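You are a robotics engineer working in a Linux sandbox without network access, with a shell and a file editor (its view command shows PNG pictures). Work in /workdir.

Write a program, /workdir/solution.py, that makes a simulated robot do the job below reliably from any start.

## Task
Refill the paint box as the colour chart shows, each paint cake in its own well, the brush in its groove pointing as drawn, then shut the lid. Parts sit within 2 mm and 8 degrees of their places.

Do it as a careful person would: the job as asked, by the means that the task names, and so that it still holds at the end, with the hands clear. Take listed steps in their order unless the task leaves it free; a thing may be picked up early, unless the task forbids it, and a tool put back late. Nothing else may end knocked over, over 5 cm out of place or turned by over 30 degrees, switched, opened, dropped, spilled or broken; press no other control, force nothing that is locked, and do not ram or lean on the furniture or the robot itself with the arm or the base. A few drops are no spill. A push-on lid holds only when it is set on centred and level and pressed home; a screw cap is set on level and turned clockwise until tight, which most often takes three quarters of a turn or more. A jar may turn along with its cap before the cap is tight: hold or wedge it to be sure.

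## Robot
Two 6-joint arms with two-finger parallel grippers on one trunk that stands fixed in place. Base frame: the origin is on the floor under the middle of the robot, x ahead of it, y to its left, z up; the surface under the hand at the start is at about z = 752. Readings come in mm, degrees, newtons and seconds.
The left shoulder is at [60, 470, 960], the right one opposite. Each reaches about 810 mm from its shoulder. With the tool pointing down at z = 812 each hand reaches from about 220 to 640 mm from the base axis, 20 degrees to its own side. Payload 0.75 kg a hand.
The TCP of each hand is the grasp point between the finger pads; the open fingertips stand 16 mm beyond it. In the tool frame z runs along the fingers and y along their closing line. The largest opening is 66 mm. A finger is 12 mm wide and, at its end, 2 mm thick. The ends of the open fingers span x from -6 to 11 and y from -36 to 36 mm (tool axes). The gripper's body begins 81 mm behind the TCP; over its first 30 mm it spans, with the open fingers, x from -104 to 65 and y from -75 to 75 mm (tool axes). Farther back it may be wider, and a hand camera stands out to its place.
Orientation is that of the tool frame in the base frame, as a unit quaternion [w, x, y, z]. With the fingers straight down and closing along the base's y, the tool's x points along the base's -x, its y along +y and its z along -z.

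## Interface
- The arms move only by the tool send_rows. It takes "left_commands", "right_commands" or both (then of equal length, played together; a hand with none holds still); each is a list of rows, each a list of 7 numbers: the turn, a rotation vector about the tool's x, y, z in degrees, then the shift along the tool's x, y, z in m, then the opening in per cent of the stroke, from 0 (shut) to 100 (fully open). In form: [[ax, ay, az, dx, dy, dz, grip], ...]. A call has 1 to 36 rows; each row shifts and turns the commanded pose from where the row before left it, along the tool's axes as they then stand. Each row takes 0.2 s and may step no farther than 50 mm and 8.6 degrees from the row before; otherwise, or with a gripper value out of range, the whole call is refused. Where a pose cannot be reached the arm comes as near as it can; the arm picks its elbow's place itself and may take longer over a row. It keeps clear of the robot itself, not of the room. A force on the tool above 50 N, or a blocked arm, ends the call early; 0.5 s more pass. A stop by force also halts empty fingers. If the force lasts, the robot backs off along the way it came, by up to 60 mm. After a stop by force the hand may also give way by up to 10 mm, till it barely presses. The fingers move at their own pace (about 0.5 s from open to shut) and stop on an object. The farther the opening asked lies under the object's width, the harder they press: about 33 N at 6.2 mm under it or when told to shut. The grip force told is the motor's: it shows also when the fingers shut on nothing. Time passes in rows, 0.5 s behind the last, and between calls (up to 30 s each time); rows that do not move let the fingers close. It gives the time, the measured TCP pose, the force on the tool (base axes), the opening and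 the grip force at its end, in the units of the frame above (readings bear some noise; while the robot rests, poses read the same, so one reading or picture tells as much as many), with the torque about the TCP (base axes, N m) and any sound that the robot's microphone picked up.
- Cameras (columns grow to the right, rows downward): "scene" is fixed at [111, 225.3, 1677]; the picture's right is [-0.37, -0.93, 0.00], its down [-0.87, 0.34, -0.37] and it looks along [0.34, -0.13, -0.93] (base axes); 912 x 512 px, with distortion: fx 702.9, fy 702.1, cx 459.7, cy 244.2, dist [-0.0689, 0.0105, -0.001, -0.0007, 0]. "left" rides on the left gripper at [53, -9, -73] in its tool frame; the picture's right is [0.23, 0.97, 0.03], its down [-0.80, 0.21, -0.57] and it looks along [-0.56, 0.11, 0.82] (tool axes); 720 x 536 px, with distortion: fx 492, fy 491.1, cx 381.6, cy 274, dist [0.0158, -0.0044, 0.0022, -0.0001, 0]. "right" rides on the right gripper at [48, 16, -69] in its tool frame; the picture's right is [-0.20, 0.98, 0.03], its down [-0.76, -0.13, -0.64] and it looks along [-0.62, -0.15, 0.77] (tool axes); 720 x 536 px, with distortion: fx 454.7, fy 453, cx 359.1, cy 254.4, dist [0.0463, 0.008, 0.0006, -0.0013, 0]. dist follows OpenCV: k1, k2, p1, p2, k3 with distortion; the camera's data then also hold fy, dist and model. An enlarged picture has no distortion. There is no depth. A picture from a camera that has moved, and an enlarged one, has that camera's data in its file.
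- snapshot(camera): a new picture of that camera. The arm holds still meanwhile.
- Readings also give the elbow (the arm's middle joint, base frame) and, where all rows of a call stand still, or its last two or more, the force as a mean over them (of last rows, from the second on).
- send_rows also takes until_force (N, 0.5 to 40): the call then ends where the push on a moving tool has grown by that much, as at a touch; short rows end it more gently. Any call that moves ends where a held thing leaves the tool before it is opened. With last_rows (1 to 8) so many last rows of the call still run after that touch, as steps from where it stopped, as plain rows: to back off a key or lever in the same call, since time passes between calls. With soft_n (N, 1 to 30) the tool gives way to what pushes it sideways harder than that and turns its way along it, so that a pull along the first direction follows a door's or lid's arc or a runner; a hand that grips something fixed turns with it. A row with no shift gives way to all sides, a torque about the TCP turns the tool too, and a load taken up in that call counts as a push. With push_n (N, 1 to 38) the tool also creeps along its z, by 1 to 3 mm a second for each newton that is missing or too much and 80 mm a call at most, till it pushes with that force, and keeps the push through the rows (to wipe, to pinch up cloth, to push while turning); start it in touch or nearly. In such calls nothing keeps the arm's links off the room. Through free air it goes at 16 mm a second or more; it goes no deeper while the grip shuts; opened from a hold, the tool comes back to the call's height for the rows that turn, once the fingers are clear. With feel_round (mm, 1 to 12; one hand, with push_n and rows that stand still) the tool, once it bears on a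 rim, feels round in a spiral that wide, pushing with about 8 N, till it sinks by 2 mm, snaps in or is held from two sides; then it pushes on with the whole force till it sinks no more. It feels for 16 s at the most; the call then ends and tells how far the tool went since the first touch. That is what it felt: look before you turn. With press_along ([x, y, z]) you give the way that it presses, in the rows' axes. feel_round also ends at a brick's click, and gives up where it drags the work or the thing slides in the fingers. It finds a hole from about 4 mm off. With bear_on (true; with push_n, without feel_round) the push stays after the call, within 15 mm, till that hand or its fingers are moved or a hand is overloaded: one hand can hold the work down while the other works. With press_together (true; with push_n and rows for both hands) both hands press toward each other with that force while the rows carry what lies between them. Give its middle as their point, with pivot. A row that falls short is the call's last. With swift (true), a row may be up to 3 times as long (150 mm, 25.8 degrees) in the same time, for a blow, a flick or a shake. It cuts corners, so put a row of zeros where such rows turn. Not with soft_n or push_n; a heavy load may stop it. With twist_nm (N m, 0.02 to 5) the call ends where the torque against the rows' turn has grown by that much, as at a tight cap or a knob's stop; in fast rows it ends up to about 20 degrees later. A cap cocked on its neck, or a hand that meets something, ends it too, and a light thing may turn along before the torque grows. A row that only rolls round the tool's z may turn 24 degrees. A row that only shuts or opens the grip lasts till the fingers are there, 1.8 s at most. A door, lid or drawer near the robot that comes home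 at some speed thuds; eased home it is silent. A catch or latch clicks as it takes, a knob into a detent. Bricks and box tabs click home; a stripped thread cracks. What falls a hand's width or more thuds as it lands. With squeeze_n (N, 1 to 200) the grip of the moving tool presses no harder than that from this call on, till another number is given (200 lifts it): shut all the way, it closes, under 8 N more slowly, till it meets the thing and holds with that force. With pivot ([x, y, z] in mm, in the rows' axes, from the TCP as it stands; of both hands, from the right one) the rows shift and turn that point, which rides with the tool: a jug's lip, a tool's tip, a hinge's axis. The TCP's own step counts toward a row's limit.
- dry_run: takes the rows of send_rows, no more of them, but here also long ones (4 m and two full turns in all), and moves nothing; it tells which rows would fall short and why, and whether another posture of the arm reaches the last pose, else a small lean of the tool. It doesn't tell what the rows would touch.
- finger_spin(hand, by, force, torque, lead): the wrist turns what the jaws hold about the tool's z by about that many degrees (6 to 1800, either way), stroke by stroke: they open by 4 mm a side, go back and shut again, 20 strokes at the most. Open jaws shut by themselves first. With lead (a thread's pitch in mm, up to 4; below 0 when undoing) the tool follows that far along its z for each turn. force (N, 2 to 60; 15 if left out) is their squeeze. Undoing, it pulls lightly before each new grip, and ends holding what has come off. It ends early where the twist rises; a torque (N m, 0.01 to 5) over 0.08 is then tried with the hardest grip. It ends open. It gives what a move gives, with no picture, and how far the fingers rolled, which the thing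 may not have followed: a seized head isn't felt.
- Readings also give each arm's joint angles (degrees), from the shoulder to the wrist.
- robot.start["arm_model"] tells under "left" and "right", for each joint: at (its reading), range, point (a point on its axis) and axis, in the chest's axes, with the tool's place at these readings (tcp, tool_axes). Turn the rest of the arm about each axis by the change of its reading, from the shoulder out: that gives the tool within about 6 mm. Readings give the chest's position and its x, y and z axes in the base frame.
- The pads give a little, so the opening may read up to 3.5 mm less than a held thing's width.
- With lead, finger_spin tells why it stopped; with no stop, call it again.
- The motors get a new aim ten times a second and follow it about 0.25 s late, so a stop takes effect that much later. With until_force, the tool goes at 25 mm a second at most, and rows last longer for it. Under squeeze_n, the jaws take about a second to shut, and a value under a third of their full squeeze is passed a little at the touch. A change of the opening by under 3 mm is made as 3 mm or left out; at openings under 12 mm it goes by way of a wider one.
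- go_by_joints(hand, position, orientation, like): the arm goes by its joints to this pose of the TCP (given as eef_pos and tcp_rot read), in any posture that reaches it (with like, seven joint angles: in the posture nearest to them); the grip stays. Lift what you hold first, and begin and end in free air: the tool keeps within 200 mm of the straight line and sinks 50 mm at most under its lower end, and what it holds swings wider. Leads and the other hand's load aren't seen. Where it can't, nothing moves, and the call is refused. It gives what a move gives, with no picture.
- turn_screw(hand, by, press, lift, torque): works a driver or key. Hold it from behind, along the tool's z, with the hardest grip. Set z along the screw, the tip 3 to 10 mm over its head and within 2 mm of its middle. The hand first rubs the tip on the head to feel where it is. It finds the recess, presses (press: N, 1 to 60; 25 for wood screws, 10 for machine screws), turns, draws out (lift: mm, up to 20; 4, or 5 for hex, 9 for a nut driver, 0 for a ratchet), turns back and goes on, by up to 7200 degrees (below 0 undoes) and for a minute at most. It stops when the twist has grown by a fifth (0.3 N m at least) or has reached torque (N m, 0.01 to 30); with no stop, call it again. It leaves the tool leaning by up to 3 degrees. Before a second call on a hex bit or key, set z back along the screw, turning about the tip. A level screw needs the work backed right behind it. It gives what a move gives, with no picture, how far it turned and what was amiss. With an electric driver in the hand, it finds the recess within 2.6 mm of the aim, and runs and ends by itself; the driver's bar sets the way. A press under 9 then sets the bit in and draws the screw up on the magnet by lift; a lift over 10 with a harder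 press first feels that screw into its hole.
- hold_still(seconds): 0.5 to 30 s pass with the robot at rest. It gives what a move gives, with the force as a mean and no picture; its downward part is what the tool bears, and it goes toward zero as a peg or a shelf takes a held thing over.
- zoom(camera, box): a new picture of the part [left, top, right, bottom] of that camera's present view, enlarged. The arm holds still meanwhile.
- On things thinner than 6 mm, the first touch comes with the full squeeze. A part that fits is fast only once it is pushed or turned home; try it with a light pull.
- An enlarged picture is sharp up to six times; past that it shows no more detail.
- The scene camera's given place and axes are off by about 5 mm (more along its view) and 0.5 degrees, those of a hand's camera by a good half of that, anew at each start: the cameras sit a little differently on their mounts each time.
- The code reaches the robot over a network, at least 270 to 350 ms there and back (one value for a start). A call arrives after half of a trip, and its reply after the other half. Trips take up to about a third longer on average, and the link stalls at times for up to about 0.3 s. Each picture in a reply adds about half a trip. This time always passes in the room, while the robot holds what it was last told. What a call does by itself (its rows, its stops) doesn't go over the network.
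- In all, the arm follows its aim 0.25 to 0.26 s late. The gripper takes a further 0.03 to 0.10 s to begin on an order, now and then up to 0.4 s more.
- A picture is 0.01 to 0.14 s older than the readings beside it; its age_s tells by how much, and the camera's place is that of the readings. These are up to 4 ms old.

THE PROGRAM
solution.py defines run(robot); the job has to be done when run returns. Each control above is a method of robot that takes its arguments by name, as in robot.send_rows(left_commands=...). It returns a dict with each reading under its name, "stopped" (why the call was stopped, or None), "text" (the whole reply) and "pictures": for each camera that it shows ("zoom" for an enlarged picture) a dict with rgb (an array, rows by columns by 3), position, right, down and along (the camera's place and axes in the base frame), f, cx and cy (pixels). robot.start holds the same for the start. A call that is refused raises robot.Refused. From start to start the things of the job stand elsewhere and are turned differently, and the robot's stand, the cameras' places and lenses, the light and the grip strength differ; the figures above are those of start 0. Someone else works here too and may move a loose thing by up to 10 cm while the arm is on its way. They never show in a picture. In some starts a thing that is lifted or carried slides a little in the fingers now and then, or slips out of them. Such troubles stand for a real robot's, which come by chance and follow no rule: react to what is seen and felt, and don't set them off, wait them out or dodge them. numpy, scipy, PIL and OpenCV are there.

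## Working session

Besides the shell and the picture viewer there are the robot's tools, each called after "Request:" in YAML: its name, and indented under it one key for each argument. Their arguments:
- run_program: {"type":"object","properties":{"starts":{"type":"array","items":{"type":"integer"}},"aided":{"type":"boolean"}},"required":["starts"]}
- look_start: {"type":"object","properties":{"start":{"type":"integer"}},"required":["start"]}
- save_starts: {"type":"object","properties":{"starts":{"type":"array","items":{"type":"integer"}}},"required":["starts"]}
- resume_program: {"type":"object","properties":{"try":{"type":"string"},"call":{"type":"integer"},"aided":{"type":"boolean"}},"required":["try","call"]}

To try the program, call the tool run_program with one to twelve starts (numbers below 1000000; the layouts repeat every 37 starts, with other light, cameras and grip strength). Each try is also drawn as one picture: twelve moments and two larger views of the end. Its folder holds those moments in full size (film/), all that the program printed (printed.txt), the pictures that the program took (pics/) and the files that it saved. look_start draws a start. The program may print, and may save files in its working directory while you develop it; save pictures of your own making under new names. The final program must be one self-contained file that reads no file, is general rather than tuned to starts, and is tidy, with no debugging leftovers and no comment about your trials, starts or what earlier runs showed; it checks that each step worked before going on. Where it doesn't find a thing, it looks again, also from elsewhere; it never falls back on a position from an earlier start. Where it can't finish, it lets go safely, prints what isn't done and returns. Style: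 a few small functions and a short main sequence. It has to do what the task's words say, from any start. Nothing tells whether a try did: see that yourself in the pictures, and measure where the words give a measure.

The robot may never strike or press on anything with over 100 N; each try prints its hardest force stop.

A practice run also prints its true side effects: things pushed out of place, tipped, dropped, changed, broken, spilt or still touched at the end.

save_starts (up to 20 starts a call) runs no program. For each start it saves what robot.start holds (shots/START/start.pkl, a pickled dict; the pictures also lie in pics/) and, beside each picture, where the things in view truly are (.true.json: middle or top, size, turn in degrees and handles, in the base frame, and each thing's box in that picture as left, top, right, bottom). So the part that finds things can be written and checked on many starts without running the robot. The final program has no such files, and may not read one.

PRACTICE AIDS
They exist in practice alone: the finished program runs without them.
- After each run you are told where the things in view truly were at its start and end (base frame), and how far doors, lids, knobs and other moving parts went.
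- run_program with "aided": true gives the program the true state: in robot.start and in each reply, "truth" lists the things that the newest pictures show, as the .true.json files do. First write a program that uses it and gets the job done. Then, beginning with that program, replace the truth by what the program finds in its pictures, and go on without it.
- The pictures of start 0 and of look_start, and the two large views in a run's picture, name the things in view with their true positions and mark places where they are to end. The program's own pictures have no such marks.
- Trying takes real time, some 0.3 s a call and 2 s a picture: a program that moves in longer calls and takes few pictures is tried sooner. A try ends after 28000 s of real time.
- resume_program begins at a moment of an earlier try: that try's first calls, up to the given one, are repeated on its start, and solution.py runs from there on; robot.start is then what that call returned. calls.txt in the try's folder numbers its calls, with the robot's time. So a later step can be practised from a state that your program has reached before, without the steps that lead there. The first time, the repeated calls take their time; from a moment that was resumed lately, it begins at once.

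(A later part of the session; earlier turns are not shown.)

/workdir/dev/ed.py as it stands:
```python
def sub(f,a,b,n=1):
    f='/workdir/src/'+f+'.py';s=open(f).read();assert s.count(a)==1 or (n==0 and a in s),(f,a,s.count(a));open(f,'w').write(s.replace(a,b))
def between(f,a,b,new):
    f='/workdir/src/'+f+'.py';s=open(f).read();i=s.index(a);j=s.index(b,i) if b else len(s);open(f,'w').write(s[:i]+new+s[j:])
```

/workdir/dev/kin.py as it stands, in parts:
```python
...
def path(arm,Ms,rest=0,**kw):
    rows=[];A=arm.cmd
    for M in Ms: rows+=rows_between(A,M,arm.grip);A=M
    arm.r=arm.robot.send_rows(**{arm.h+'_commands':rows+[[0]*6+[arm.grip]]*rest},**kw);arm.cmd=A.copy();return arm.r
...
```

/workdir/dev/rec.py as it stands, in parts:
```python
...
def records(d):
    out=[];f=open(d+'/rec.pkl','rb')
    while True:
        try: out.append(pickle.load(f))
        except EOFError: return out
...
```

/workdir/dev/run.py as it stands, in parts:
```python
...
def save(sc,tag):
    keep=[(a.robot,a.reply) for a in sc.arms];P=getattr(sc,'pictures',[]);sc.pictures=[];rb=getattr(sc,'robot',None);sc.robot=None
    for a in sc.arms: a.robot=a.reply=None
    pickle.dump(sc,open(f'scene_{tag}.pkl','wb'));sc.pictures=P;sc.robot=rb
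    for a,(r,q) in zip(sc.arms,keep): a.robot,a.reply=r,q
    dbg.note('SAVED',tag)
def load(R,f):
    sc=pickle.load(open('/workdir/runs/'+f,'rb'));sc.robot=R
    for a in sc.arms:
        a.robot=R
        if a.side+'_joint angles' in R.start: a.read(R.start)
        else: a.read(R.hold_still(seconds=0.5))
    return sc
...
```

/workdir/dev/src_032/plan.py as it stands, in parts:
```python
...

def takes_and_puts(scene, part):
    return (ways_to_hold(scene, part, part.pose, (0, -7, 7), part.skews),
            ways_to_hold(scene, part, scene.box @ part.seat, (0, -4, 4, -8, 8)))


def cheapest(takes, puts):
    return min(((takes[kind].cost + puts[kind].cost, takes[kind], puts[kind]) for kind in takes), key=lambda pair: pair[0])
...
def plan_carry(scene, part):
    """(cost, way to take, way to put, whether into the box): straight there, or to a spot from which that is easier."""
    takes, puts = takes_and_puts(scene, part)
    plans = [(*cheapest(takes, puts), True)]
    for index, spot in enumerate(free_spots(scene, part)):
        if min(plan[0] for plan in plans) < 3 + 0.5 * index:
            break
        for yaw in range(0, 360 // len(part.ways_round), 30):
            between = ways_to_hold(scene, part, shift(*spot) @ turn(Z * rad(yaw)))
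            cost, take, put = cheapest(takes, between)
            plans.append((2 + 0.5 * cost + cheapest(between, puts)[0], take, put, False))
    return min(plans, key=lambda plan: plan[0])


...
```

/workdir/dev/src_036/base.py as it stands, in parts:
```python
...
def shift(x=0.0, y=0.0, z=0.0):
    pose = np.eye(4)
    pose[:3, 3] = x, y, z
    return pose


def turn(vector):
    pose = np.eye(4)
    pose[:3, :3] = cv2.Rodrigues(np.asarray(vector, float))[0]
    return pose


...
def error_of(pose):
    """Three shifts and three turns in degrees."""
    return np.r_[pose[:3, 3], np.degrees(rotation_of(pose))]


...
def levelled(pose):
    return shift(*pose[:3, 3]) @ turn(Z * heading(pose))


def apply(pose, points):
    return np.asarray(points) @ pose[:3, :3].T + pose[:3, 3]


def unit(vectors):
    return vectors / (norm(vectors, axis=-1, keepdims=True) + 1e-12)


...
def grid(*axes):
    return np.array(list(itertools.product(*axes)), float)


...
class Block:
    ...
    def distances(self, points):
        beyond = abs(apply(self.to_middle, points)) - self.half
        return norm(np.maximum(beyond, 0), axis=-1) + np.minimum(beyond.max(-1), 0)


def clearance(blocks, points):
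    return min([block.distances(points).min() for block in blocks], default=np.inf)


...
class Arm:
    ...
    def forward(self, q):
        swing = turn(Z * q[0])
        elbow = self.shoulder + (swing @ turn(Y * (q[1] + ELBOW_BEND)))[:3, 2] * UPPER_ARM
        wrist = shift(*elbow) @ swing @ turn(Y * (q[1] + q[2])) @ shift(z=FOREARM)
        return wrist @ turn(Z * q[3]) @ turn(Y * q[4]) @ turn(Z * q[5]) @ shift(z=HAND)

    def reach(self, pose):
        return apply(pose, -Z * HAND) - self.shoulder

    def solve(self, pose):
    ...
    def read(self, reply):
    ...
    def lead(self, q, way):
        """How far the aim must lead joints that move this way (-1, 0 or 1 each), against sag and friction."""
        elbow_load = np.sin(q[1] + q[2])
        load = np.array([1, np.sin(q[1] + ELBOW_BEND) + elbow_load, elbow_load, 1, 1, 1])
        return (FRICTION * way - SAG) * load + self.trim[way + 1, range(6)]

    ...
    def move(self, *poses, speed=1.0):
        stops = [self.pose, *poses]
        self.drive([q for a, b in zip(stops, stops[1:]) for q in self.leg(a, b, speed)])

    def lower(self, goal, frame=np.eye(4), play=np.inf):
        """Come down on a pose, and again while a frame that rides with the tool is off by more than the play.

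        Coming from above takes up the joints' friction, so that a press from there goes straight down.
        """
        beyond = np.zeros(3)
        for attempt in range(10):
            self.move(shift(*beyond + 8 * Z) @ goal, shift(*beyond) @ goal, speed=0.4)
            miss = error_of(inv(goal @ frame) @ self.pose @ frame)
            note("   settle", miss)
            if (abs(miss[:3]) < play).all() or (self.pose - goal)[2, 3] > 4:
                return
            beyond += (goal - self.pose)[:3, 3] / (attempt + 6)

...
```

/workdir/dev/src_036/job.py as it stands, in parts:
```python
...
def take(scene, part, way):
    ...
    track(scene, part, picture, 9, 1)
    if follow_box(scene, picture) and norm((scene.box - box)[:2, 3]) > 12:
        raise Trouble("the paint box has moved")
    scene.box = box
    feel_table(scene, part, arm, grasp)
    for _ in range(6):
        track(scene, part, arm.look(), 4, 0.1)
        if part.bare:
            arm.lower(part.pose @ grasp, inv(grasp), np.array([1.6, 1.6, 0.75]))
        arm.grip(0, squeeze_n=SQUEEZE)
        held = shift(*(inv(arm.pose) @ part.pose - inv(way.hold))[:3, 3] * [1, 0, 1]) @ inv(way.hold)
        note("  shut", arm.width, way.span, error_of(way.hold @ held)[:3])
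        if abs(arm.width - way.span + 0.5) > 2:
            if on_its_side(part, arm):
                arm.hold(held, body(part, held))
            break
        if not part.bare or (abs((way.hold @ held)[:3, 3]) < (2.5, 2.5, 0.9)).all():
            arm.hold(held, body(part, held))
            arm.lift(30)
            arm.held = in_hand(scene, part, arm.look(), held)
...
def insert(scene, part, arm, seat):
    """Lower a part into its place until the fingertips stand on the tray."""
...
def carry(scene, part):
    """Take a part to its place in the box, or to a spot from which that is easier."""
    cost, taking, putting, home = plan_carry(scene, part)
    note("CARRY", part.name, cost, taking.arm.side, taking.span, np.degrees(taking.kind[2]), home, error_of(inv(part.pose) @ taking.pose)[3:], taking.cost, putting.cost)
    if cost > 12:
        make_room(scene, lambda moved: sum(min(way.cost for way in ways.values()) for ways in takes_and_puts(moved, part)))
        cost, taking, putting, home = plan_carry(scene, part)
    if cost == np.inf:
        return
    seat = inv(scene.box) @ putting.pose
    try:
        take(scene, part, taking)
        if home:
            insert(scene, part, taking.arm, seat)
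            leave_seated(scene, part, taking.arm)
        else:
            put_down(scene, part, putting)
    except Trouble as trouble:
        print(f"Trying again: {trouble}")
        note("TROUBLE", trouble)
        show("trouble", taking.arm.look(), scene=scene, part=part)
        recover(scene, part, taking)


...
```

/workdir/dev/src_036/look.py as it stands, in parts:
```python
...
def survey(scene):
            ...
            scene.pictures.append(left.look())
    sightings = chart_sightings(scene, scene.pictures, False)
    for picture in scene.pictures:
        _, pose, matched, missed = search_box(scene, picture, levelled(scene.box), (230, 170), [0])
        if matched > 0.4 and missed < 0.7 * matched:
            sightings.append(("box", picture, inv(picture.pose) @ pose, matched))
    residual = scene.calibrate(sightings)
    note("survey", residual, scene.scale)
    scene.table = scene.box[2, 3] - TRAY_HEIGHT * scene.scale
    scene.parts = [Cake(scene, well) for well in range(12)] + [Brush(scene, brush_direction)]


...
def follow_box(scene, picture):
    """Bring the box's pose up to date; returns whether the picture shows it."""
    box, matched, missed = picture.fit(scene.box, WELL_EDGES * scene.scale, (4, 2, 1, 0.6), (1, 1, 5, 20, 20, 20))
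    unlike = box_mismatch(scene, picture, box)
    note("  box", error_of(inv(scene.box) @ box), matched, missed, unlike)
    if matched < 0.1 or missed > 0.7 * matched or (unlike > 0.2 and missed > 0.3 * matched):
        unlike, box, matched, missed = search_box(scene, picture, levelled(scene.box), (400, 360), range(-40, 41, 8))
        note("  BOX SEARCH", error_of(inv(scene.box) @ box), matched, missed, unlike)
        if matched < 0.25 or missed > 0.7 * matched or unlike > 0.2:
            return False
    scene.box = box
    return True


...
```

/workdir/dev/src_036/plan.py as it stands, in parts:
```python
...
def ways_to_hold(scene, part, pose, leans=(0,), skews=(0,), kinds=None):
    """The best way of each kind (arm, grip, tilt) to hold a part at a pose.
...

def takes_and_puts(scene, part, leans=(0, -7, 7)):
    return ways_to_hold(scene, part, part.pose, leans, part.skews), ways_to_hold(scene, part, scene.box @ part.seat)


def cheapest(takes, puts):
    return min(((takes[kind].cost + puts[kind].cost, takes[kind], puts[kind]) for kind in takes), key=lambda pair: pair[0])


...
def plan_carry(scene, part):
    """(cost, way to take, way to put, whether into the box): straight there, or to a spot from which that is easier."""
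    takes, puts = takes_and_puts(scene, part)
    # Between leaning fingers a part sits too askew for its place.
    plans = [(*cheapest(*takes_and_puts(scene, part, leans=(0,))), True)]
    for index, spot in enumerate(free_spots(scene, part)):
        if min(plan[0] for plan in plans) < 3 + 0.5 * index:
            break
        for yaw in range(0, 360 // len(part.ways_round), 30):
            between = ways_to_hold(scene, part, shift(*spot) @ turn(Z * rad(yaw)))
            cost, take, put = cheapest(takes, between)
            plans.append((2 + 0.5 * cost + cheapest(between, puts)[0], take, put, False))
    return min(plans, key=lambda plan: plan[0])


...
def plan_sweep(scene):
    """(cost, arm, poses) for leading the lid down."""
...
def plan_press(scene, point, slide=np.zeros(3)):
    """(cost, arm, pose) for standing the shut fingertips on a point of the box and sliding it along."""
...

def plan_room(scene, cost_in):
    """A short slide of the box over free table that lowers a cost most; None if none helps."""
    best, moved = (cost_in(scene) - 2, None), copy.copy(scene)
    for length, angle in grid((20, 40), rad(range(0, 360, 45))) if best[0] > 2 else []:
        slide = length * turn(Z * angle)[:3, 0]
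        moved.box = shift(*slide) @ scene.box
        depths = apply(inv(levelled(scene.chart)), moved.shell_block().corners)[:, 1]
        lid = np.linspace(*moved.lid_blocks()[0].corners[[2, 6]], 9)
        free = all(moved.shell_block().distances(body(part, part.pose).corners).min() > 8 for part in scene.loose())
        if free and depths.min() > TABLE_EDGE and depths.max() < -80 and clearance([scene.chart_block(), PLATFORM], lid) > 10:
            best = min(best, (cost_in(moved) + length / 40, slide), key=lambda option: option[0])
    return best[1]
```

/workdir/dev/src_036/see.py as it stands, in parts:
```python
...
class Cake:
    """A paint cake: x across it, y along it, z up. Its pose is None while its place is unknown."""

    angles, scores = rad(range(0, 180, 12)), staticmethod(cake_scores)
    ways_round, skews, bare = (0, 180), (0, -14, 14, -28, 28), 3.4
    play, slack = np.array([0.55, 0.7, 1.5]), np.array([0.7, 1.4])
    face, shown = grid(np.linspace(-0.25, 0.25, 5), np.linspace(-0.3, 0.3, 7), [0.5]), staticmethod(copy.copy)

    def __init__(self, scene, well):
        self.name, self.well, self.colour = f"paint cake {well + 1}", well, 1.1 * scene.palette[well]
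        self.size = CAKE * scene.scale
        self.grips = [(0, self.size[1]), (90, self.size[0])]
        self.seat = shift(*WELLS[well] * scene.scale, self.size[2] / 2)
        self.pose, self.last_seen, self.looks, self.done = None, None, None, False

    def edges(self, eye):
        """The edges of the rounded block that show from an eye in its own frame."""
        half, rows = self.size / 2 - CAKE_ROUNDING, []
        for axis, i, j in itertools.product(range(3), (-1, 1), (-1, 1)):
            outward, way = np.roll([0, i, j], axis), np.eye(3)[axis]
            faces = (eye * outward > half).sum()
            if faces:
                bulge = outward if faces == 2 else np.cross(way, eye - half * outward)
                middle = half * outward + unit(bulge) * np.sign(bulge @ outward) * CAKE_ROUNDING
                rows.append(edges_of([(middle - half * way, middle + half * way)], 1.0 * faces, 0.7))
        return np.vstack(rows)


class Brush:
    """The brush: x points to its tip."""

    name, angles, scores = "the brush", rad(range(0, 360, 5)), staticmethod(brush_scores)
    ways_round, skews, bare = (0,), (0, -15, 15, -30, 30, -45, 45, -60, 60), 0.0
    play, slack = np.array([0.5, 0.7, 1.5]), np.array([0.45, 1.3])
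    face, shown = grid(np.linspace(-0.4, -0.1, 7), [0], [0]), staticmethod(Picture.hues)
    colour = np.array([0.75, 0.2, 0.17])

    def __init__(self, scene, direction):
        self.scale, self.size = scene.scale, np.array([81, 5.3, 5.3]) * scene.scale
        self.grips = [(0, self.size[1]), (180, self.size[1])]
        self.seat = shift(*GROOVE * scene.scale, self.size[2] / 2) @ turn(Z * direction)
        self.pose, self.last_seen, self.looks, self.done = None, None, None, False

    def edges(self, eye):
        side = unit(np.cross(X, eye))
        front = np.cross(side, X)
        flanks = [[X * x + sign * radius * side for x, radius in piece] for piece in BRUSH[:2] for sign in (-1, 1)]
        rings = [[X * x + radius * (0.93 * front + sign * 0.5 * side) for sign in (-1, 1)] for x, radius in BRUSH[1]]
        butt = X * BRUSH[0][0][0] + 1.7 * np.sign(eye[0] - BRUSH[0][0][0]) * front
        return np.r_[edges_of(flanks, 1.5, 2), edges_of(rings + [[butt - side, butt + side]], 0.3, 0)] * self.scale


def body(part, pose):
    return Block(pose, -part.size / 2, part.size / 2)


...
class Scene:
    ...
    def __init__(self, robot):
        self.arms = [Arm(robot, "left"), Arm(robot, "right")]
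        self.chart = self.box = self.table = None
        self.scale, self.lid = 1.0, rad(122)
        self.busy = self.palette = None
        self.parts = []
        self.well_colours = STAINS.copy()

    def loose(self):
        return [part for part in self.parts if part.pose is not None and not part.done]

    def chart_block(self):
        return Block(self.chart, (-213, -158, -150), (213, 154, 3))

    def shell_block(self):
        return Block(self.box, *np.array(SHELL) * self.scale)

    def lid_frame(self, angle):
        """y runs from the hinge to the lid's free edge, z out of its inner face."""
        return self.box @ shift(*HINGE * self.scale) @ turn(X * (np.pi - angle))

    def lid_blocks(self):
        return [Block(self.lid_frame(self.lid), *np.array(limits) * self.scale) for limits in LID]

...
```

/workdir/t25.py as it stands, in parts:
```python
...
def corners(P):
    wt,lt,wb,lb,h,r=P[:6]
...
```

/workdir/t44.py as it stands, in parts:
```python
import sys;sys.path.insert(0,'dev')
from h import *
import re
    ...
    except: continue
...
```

```bash
cd /workdir && cat > t56.py <<'E'
# joint readings and aims over calls
import sys;sys.path.insert(0,'dev')
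from h import *
def trace(run,side):
    R=[r for r in rec.records('runs/'+run) if not isinstance(r[2],str)];sc=pickle.load(open(f'runs/{run}/scene_found.pkl','rb'));a=sc.arms[side=='right'];aim=None
    for n,(name,k,r) in enumerate(R):
        aims=[]
        if name=='go_by_joints' and k['hand']==side:
            aim=shift(*k['position'])@turn(Rotation.from_quat(np.roll(k['orientation'],-1)).as_rotvec());aims=[a.solve(aim)]
        elif name=='send_rows' and side+'_commands' in k:
            if 'push_n' in k or r['stopped']: aim=None
            elif aim is not None:
                for row in k[side+'_commands']: aim=aim@shift(*np.array(row[3:6])*1000)@turn(rad(row[:3]));aims.append(a.solve(aim))
        else: continue
        a.read(r);yield n,name,np.degrees(aims),np.degrees(a.joints),a.forward(a.joints)[:3,3],r['clock'],k
if __name__=='__main__':
    run,side,n0,n1=sys.argv[1:5];q0=None
    for n,name,A,q,p,t,k in trace(run,side):
        if int(n0)<=n<=int(n1):
            if q0 is None: q0=q
            print(n,name[:4],len(A),'t %.1f'%t,'q',(q-q0)[[0,1,2,4]],'aim-q',(A[-1]-q)[[0,1,2,4]] if len(A) else None,'p',p,'| j2',(A-q0)[:,1] if len(A)>3 else '')
E
python3 t56.py 036_start36 left 153 171 | cut -c1-220; python3 t56.py 036_start30 left 431 441 | cut -c1-220;python3 t44.py 036 | tail -5
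```

```text
153 send 7 t 316.3 q [0.00 0.00 0.00 0.00] aim-q [-0.29 -0.46 -0.47  0.02] p [438.50  43.30 760.90] | j2 [-2.14 -2.10 -2.08 -1.05 -0.68 -0.52 -0.46]
154 send 0 t 318.3 q [ 0.01  0.24  0.14 -0.57] aim-q None p [438.90  43.10 757.80] | j2 
156 go_b 1 t 319.9 q [ 0.01  0.23  0.13 -0.59] aim-q [-0.00 -1.32 -0.50 -0.07] p [439.00  43.00 757.90] | j2 
157 send 8 t 322.3 q [ 0.01 -0.07 -0.43 -0.05] aim-q [ 0.03 -0.41 -0.52 -0.08] p [440.10  41.20 763.70] | j2 [-2.55 -2.88 -3.02 -3.08 -1.07 -0.70 -0.53 -0.47]
158 send 7 t 324.6 q [ 0.02 -0.21  0.53 -0.46] aim-q [ 0.02 -0.30 -0.70  0.20] p [437.90  43.30 760.40] | j2 [-2.81 -3.04 -3.12 -1.10 -0.73 -0.57 -0.51]
159 send 8 t 327.0 q [0.01 0.19 0.12 0.02] aim-q [ 0.03 -0.63 -0.43 -0.20] p [437.40  44.10 758.50] | j2 [-2.68 -2.94 -3.04 -3.08 -1.04 -0.67 -0.51 -0.45]
160 send 8 t 329.5 q [ 0.01  0.26 -0.73  0.19] aim-q [ 0.03 -0.69 -0.28 -0.28] p [439.60  41.30 761.90] | j2 [-2.54 -2.85 -2.99 -3.04 -1.02 -0.65 -0.48 -0.42]
161 send 1 t 330.5 q [-0.01  0.29 -0.87  0.23] aim-q [ 0.02 -1.35 -0.38 -0.13] p [439.80  40.80 762.40] | j2 
162 send 2 t 331.9 q [ 0.02  0.30 -0.86  0.14] aim-q [-0.01 -1.36 -0.39 -0.03] p [439.90  40.60 762.20] | j2 
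163 send 1 t 332.9 q [ 0.01  0.30 -0.85  0.15] aim-q [ 0.01 -1.32 -0.53 -0.09] p [439.80  40.60 762.20] | j2 
164 send 2 t 334.4 q [-0.01  0.30 -1.07  0.33] aim-q [ 0.03 -1.33 -0.32 -0.27] p [439.90  40.10 763.20] | j2 
166 send 8 t 337.3 q [ 0.08  0.10 -0.52 -0.23] aim-q [ 0.29 -0.14 -0.78  0.30] p [440.80  41.10 762.50] | j2 [-1.04 -2.40 -2.57 -2.63 -0.63 -0.26 -0.10 -0.04]
167 send 8 t 339.7 q [ 0.06  0.70 -1.18  0.32] aim-q [ 0.32 -0.69 -0.16 -0.24] p [440.40  41.60 759.70] | j2 [-1.25 -2.47 -2.57 -2.61 -0.58 -0.21 -0.04  0.02]
168 send 8 t 342.1 q [ 0.27  0.66 -0.83  0.35] aim-q [ 0.12 -0.66 -0.54 -0.24] p [440.30  43.80 758.50] | j2 [-1.97 -2.37 -2.54 -2.60 -0.60 -0.23 -0.07 -0.01]
169 send 8 t 344.6 q [ 0.12  0.68 -1.54  0.67] aim-q [-0.32 -0.65 -0.47 -0.47] p [440.90  41.00 761.80] | j2 [-2.08 -2.38 -2.50 -2.55 -0.56 -0.20 -0.03  0.03]
170 send 1 t 345.6 q [ 0.09  0.72 -2.00  0.68] aim-q [ 0.03 -1.37 -0.06 -0.10] p [441.90  39.00 763.70] | j2 
171 send 2 t 347.0 q [ 0.09  0.72 -2.00  0.70] aim-q [ 0.03 -1.37 -0.07 -0.11] p [441.80  39.00 763.70] | j2 
431 send 8 t 845.8 q [0.00 0.00 0.00 0.00] aim-q [ 0.11 -0.53 -0.19 -0.31] p [387.60 -73.10 777.20] | j2 [-1.83 -1.51 -1.37 -1.31 -1.13 -0.76 -0.59 -0.53]
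432 send 0 t 847.8 q [ 0.01  0.37  0.09 -0.54] aim-q None p [387.60 -73.20 773.20] | j2 
434 go_b 1 t 849.4 q [ 0.00  0.36  0.07 -0.45] aim-q [ 0.00 -1.28 -0.49 -0.17] p [387.50 -73.10 773.40] | j2 
435 send 8 t 851.8 q [-0.09  0.36 -0.06  0.12] aim-q [-0.25 -0.88 -0.02 -0.61] p [386.60 -72.30 773.50] | j2 [-2.39 -2.76 -2.92 -2.97 -1.13 -0.75 -0.59 -0.52]
436 send 8 t 854.3 q [-0.09  0.12 -0.77  0.01] aim-q [-0.00 -0.66 -0.24 -0.41] p [388.70 -76.60 780.60] | j2 [-2.41 -2.75 -2.89 -2.95 -1.13 -0.76 -0.60 -0.53]
437 send 1 t 855.3 q [-0.09  0.12 -0.83  0.47] aim-q [-0.01 -1.30 -0.46 -0.54] p [387.80 -75.70 780.30] | j2 
438 send 0 t 856.8 q [-0.06  0.07 -0.95  0.24] aim-q None p [389.00 -76.80 782.00] | j2 
439 go_b 1 t 857.8 q [-0.06  0.06 -0.93  0.15] aim-q [-0.00 -1.30 -0.53  0.00] p [389.10 -77.00 782.10] | j2 
440 send 1 t 858.9 q [-0.06  0.06 -0.93  0.15] aim-q [-0.00 -1.30 -0.53  0.14] p [389.10 -77.00 782.10] | j2 
441 send 2 t 860.1 q [-0.06  0.06 -0.93  0.15] aim-q [-0.00 -1.30 -0.53  0.14] p [389.10 -77.00 782.10] | j2 
start35 l -0.4 -0.3 -0.2 -0.1 -0.1 0.0 0.2 0.3 0.4 0.4X(-0.3,2.3,3.4) 0.6 0.7
start35 r -0.0 0.3
     grip dz 0.0 0.0 0.0 0.0 -0.1 -0.2 0.3 0.1 0.7 0.2 -0.4 0.1 0.1 -0.1 0.0 0.0 -0.2 0.0 -0.2 0.0 0.0
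start36 l -1.4X(-1.0,3.9,4.0) -0.7 -0.5 -0.4 -0.3 -0.2 -0.2 -0.0 0.1 0.1 0.1 0.3 0.3 0.7
     grip dz 0.2 0.0 -0.2 0.0 -0.3 -0.1 0.0 -0.7 0.0 0.2 -0.3 0.1 0.1 -0.5 0.0 0.0 0.2 0.1
```

```bash
cd /workdir && cat > t57.py <<'E'
from t56 import *
import re
D=[]
for d in sorted(glob.glob('runs/036*')+glob.glob('runs/032*')):
    S={int(l.split()[0]):[float(x) for x in re.findall(r'-?\d+\.\d+',l)] for l in open(d+'/log.txt') if 'settle' in l}
    for side in('left','right'):
        q0=None
        for n,name,A,q,p,t,k in trace(d[5:],side):
            if n in S and len(A):
                a=Arm.__new__(Arm);a.shoulder=np.array([60,470*(1 if side=='left' else -1),959.95]);a.trim=np.zeros((3,6))
                s=q-np.degrees(a.solve(shift(z=8)@a.forward(rad(q))));c=np.degrees(a.lead(rad(q),np.zeros(6,int)))
                D.append(np.r_[int(d.split('start')[-1])+.5*(side=='right'),s,A[-1]-c-q,q-q0,S[n][:3],n-1 in S,norm(a.reach(a.forward(rad(q))))])
            q0=q
D=np.array(D);np.save('settles.npy',D);print(len(D))
for j in (0,1,2,4):
    s=D[:,1+j];r=D[:,7+j];dq=D[:,13+j];print('joint',j)
    for lo,hi in itertools.pairwise([-9,-1,-.5,-.25,-.12,-.04,.04,.12,.25,.5,1,9]):
        m=(s>lo)&(s<=hi)
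        if m.sum()>5: print('  stroke %.2f..%.2f n=%d resid mean %.2f sd %.2f | miss rms'%(lo,hi,m.sum(),r[m].mean(),r[m].std()),np.sqrt((D[m,19:22]**2).mean(0)),'repeat %.2f'%D[m,22].mean(),'reach %.0f'%D[m,23].mean())
E
python3 t57.py
```

```text
2610
joint 0
  stroke -0.04..0.04 n=2610 resid mean 0.01 sd 0.20 | miss rms [0.94 0.96 1.29] repeat 0.50 reach 502
joint 1
  stroke 0.50..1.00 n=2063 resid mean 0.71 sd 0.17 | miss rms [0.96 1.01 1.39] repeat 0.51 reach 534
  stroke 1.00..9.00 n=547 resid mean 0.57 sd 0.13 | miss rms [0.85 0.75 0.78] repeat 0.48 reach 382
joint 2
  stroke -0.25..-0.12 n=14 resid mean -0.45 sd 0.23 | miss rms [1.07 1.41 1.51] repeat 0.29 reach 496
  stroke -0.12..-0.04 n=149 resid mean -0.11 sd 0.28 | miss rms [1.13 1.17 1.88] repeat 0.63 reach 562
  stroke -0.04..0.04 n=269 resid mean -0.01 sd 0.31 | miss rms [1.13 1.19 1.63] repeat 0.52 reach 530
  stroke 0.04..0.12 n=937 resid mean 0.13 sd 0.25 | miss rms [0.99 0.95 1.22] repeat 0.47 reach 497
  stroke 0.12..0.25 n=1075 resid mean 0.25 sd 0.23 | miss rms [0.82 0.84 1.06] repeat 0.51 reach 482
  stroke 0.25..0.50 n=164 resid mean 0.20 sd 0.41 | miss rms [0.83 1.04 1.61] repeat 0.54 reach 568
joint 4
  stroke -9.00..-1.00 n=876 resid mean 0.02 sd 0.22 | miss rms [0.80 0.75 0.81] repeat 0.49 reach 416
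  stroke -1.00..-0.50 n=1726 resid mean 0.01 sd 0.27 | miss rms [1.00 1.05 1.47] repeat 0.52 reach 546
```

```bash
cd /workdir && python3 - <<'E'
import numpy as np,cv2
D=np.load('settles.npy');ims=[]
for j in (0,2,4):
  for far in (0,1):
    m=(D[:,22]>0)&((D[:,23]>520)==far);r=D[m,7+j];dq=D[m,13+j];im=np.full((600,600,3),255,np.uint8)
    for v in range(0,601,100): cv2.line(im,(v,0),(v,600),(220,)*3);cv2.line(im,(0,v),(600,v),(220,)*3)
    cv2.line(im,(0,600),(600,0),(200,200,200))
    for x,y,s in zip(r+dq,dq,D[m,0]): cv2.circle(im,(int(300+200*x),int(300-200*y)),2,np.random.RandomState(int(s*2)).randint(0,220,3).tolist(),-1)
    cv2.putText(im,f'j{j} far={far}',(5,20),0,.6,(0,0,0));ims.append(im)
cv2.imwrite('v.png',np.vstack([np.hstack(ims[0::2]),np.hstack(ims[1::2])]))
E
```

```text
(no output)
```

View /workdir/v.png

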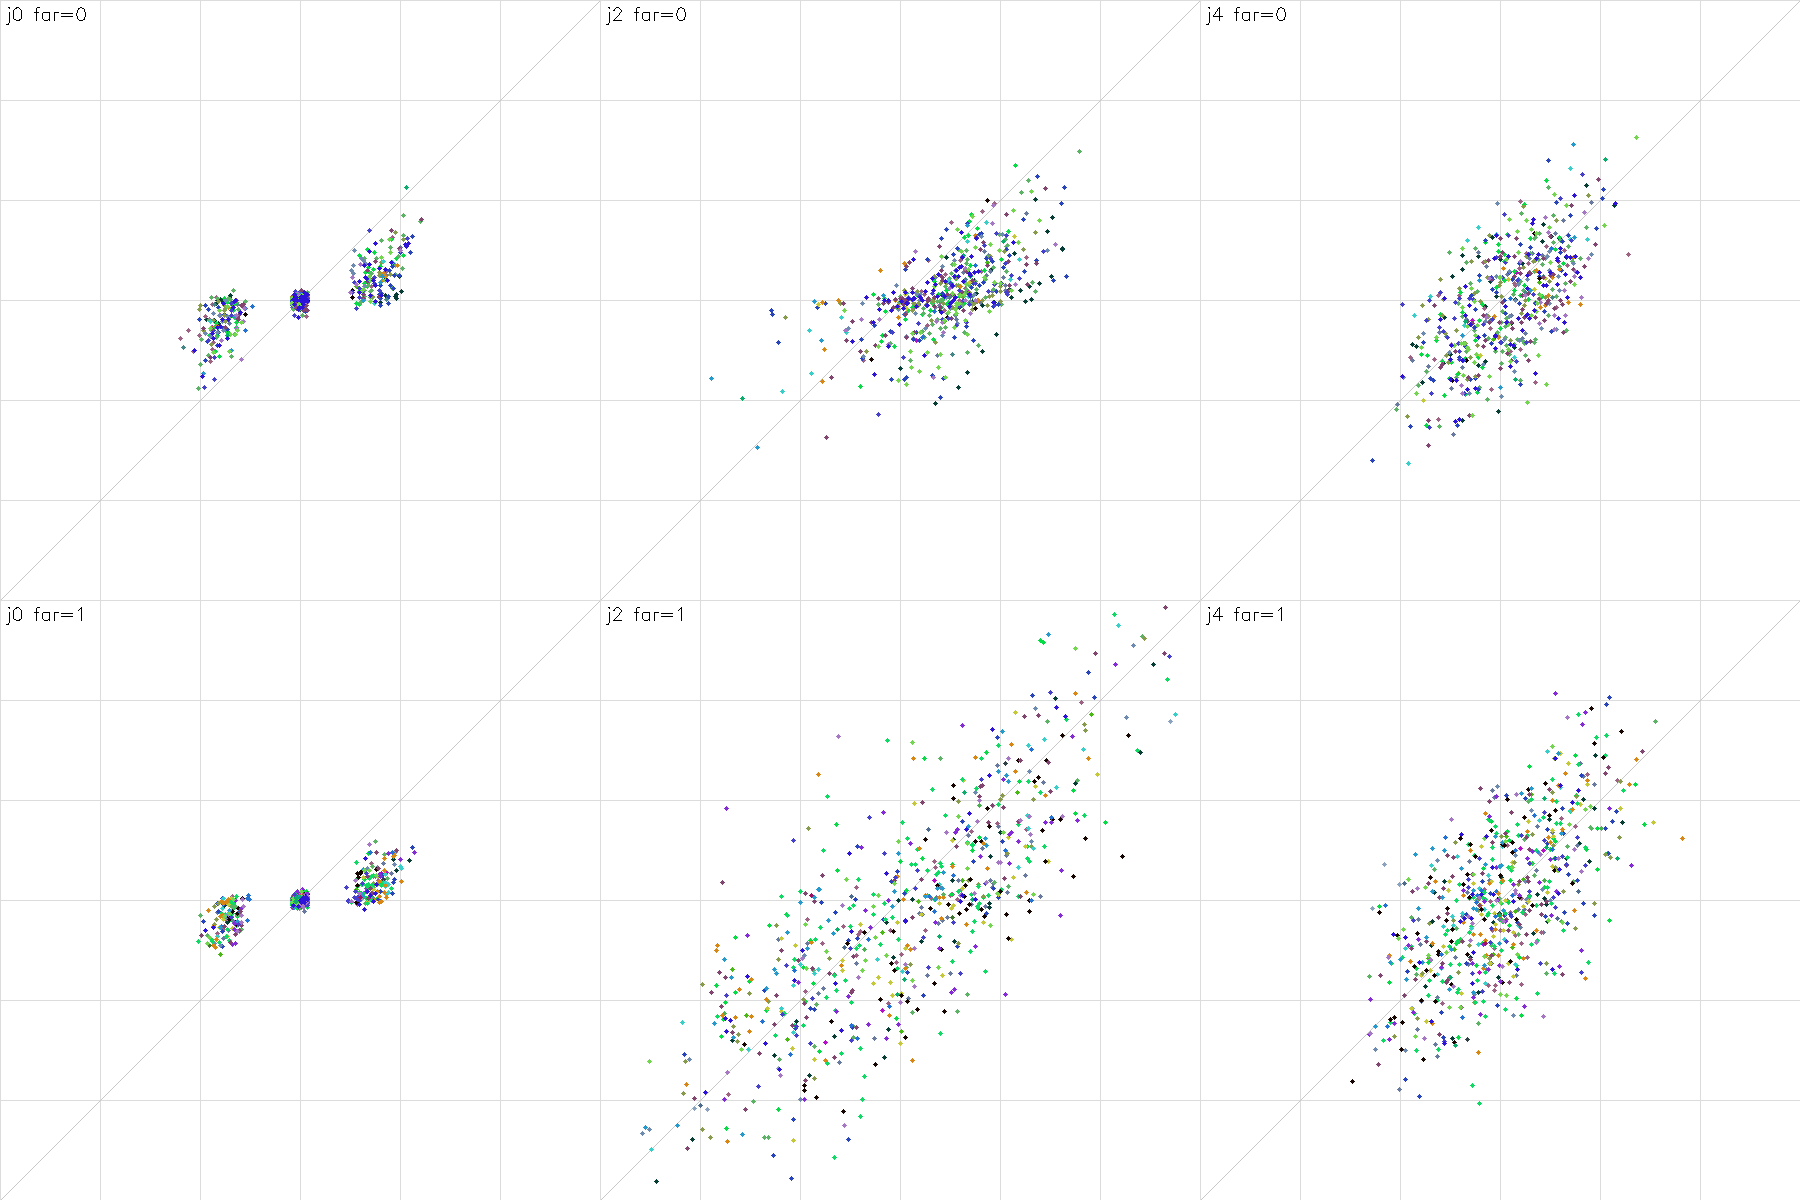

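```bash
cd /workdir && python3 - <<'E'
import sys;sys.path.insert(0,'dev')
from ed import *
between('base','        Coming from above takes','            miss = error_of(inv(goal @ frame)','''        Coming from above and slightly outside takes up the joints' friction, so that a press from there goes straight down.
        """
        beyond, above = np.zeros(3), shift(*0.7 * unit(self.reach(goal)[:2]), 8) @ goal
        for attempt in range(10):
            self.move(shift(*beyond) @ above, shift(*beyond) @ goal, speed=0.4)
''')
sub('see','ways_round, skews, bare = (0, 180), (0, -14, 14, -28, 28), 3.4','ways_round, skews, leans, bare = (0, 180), (0, -14, 14, -28, 28), (0,), 3.4')
sub('see','ways_round, skews, bare = (0,), (0, -15, 15, -30, 30, -45, 45, -60, 60), 0.0','ways_round, skews, leans, bare = (0,), (0, -15, 15, -30, 30, -45, 45, -60, 60), (0, -6, 6, -12, 12), 0.0')
between('plan','def takes_and_puts','def cheapest','''def takes_and_puts(scene, part):
    return (ways_to_hold(scene, part, part.pose, part.leans, part.skews),
            ways_to_hold(scene, part, scene.box @ part.seat, part.leans))


''')
sub('plan','''    # Between leaning fingers a part sits too askew for its place.
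    plans = [(*cheapest(*takes_and_puts(scene, part, leans=(0,))), True)]
''','''    plans = [(*cheapest(takes, puts), True)]
    takes = ways_to_hold(scene, part, part.pose, (0, -7, 7, -14, 14), part.skews)
''')
between('plan','def plan_room',None,'''def strayed(scene):
    """A cost for the box having been pushed from where it stood."""
    return (max(0, norm(scene.box[:2, 3] - scene.home) - 25) / 5) ** 2


def plan_room(scene, cost_in):
    """A short slide of the box over free table that lowers a cost most; None if none helps."""
    best, moved = (cost_in(scene) + strayed(scene) - 2, None), copy.copy(scene)
    for length, angle in grid((20, 40, 60), rad(range(0, 360, 45))):
        slide = length * turn(Z * angle)[:3, 0]
        moved.box = shift(*slide) @ scene.box
        depths = apply(inv(levelled(scene.chart)), moved.shell_block().corners)[:, 1]
        lid = np.linspace(*moved.lid_blocks()[0].corners[[2, 6]], 9)
        free = all(moved.shell_block().distances(body(part, part.pose).corners).min() > 8 for part in scene.loose())
        free &= TABLE_EDGE < depths.min() and depths.max() < -80 and clearance([scene.chart_block(), PLATFORM], lid) > 10
        if free and (cost := length / 40 + strayed(moved)) < best[0]:
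            best = min(best, (cost + cost_in(moved), slide), key=lambda option: option[0])
    return best[1]
''')
sub('see','self.chart = self.box = self.table = None','self.chart = self.box = self.home = self.table = None')
sub('look','''    scene.table = scene.box[2, 3] - TRAY_HEIGHT * scene.scale
    scene.parts''','''    scene.table, scene.home = scene.box[2, 3] - TRAY_HEIGHT * scene.scale, scene.box[:2, 3]
    scene.parts''')
sub('look','''            return False
    scene.box = box''','''            return False
    if norm((box - scene.box)[:2, 3]) > 45:
        scene.home = box[:2, 3]
    scene.box = box''')
sub('job','    if cost > 12:','    if cost + strayed(scene) > 12:')
sub('job','''            arm.lower(part.pose @ grasp, inv(grasp), np.array([1.6, 1.6, 0.75]))
''','''            arm.lower(part.pose @ grasp, inv(grasp), np.array([1.6, 1.6, 0.75]))
            if (arm.pose - part.pose @ grasp)[2, 3] > 1.5:
                continue
''')
E
cat > t58.py <<'E'
import sys;sys.path.insert(0,'dev')
from h import *
sc=pickle.load(open('runs/036_start10/scene_cakes.pkl','rb'));sc.home=pickle.load(open('runs/036_start10/scene_found.pkl','rb')).box[:2,3];b=sc.parts[-1]
print(sc.box[:2,3]-sc.home,strayed(sc))
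t=time.time();c,a,p,h=plan_carry(sc,b);print(c,a.cost,p.cost,h,error_of(inv(sc.box@b.seat)@p.pose),time.time()-t)
t=time.time();s=plan_room(sc,lambda m: sum(min(w.cost for w in ws.values()) for ws in takes_and_puts(m,b)));print(s,time.time()-t)
sc.box=shift(*s)@sc.box;c,a,p,h=plan_carry(sc,b);print(c,a.cost,p.cost,h,error_of(inv(sc.box@b.seat)@p.pose),strayed(sc))
b.done=True;t=time.time();print(plan_sweep(sc)[0],plan_room(sc,lambda m:plan_sweep(m)[0]),time.time()-t)
sc.lid=0;print(plan_press(sc,apply(sc.lid_frame(0),[0,68,-5.7]))[0])
E
python3 t58.py; grep -E "CARRY.*True|RESULT|slid" runs/036_start10/log.txt | cut -c1-120 | head -28
```

```text
[  7.01 -12.30] 0.0
inf inf inf True [ 0.00  0.00  0.00  0.00 -0.00 -0.00] 4.911726951599121
[-28.28  28.28   0.00] 1.600271463394165
1.6846314560230393 0.28101076449330054 1.4036206915297387 True [ 0.00  0.00  0.00  6.00 -0.00 -0.00] 0.10380533032229036
0.6400000000000001 None 1.244915246963501
0.30250000000000005
124 CARRY paint cake 5 3.14 left 11.52 0.00 True [0.00 0.00 180.00] 0.56 2.59
173 RESULT paint cake 5 [0.01 -0.25 11.00] yaw -1 tilt 0 box [542.0, 108.0, 757.0] -114
173 CARRY paint cake 3 3.88 left 11.52 0.00 True [0.00 0.00 180.00] 0.00 3.88
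219 RESULT paint cake 3 [1.10 -0.02 11.00] yaw 0 tilt 0 box [541.0, 108.0, 757.0] -115
254 CARRY paint cake 8 1.19 left 11.52 -11.00 True [0.00 0.00 180.00] 0.13 1.05
287 RESULT paint cake 8 [0.02 -1.28 11.00] yaw 0 tilt 0 box [543.0, 106.0, 757.0] -115
287 CARRY paint cake 2 inf left 26.94 -40.00 True [-0.00 -0.00 -0.00] inf inf
298   slid [-18.01 2.85 0.22]
322 CARRY paint cake 2 1.01 left 11.52 11.00 True [0.00 0.00 -0.00] 0.38 0.63
357 RESULT paint cake 2 [0.51 1.43 12.00] yaw 0 tilt 0 box [532.0, 108.0, 757.0] -115
383 CARRY paint cake 11 0.27 left 11.52 -11.00 True [0.00 0.00 180.00] 0.13 0.13
425 RESULT paint cake 11 [-0.27 1.12 12.00] yaw 0 tilt 0 box [535.0, 108.0, 757.0] -115
448 CARRY paint cake 7 1.34 left 11.52 -11.00 True [0.00 0.00 180.00] 0.13 1.21
485 RESULT paint cake 7 [0.34 0.60 12.00] yaw 0 tilt 0 box [537.0, 105.0, 757.0] -115
506 CARRY paint cake 1 0.37 left 11.52 11.00 True [0.00 0.00 0.00] 0.13 0.24
551 RESULT paint cake 1 [0.22 1.52 12.00] yaw 0 tilt 0 box [539.0, 103.0, 757.0] -114
573 CARRY paint cake 9 0.73 left 11.52 -11.00 True [0.00 0.00 180.00] 0.13 0.60
607 RESULT paint cake 9 [-0.88 0.17 12.00] yaw 0 tilt 0 box [541.0, 102.0, 757.0] -114
644 CARRY paint cake 4 4.50 left 11.52 0.00 True [0.00 0.00 0.00] 0.74 3.76
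718 RESULT paint cake 4 [-1.05 0.24 12.00] yaw 0 tilt 0 box [540.0, 101.0, 757.0] -114
739 CARRY paint cake 12 0.28 left 11.52 -11.00 True [0.00 0.00 180.00] 0.13 0.15
778 RESULT paint cake 12 [-1.64 0.21 12.00] yaw 0 tilt 0 box [542.0, 101.0, 757.0] -114
799 CARRY paint cake 10 0.78 left 11.52 -11.00 True [0.00 0.00 180.00] 0.13 0.65
837 RESULT paint cake 10 [-0.22 0.59 12.00] yaw -2 tilt 0 box [545.0, 99.0, 757.0] -114
860 CARRY paint cake 6 2.70 left 11.52 0.00 True [0.00 0.00 180.00] 0.83 1.87
903 RESULT paint cake 6 [0.75 0.14 12.00] yaw 0 tilt 0 box [546.0, 97.0, 757.0] -115
904 CARRY the brush inf left 5.29 -40.00 True [-0.00 -0.00 0.00] inf inf
906 CARRY the brush inf left 5.29 -40.00 True [-0.00 -0.00 0.00] inf inf
```

```bash
cd /workdir; ls; ls dev src; wc -l src/*; cat solution.py
```

```text
ba0.pkl
dev
mont.py
obs.pkl
pics
runs
settles.npy
shots
solution.py
src
start0
t1.py
t10.py
t11.py
t11b.py
t12.py
t13.py
t14.py
t15.py
t16.py
t17.py
t18.py
t19.py
t2.py
t20.py
t21.py
t22.py
t23.py
t24.py
t25.py
t25b.py
t26.py
t27.py
t28.py
t29.py
t3.py
t30.py
t31.py
t32.py
t33.py
t34.py
t35.py
t36.py
t37.py
t38.py
t39.py
t4.py
t40.py
t41.py
t42.py
t43.py
t44.py
t45.py
t46.py
t47.py
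t48.py
t49.py
t5.py
t50.py
t51.py
t52.py
t53.py
t54.py
t55.py
t56.py
t57.py
t58.py
t6.py
t7.py
t8.py
t9.py
tab.py
v
v.png
dev:
__pycache__
boxfit.py
cam.py
crop.py
dbg.py
drv_full.py
drv_full021.py
drv_groove.py
drv_lid.py
drv_lodged.py
drv_side.py
drv_side2.py
ed.py
events.py
h.py
kin.py
plot.py
rec.py
run.py
src_021
src_025
src_027
src_032
src_036
summ.py
vis.py
vis2.py

src:
__pycache__
base.py
job.py
look.py
plan.py
see.py
      0 src/__pycache__
    439 src/base.py
    313 src/job.py
    210 src/look.py
    241 src/plan.py
    339 src/see.py
   1542 total
import sys;sys.path[:0]=['/workdir/src','/workdir/dev']
import run as dev,job
def run(robot):
    R=dev.begin(robot);dev.hooks(R);job.run(R)wc: src/__pycache__: Is a directory
```

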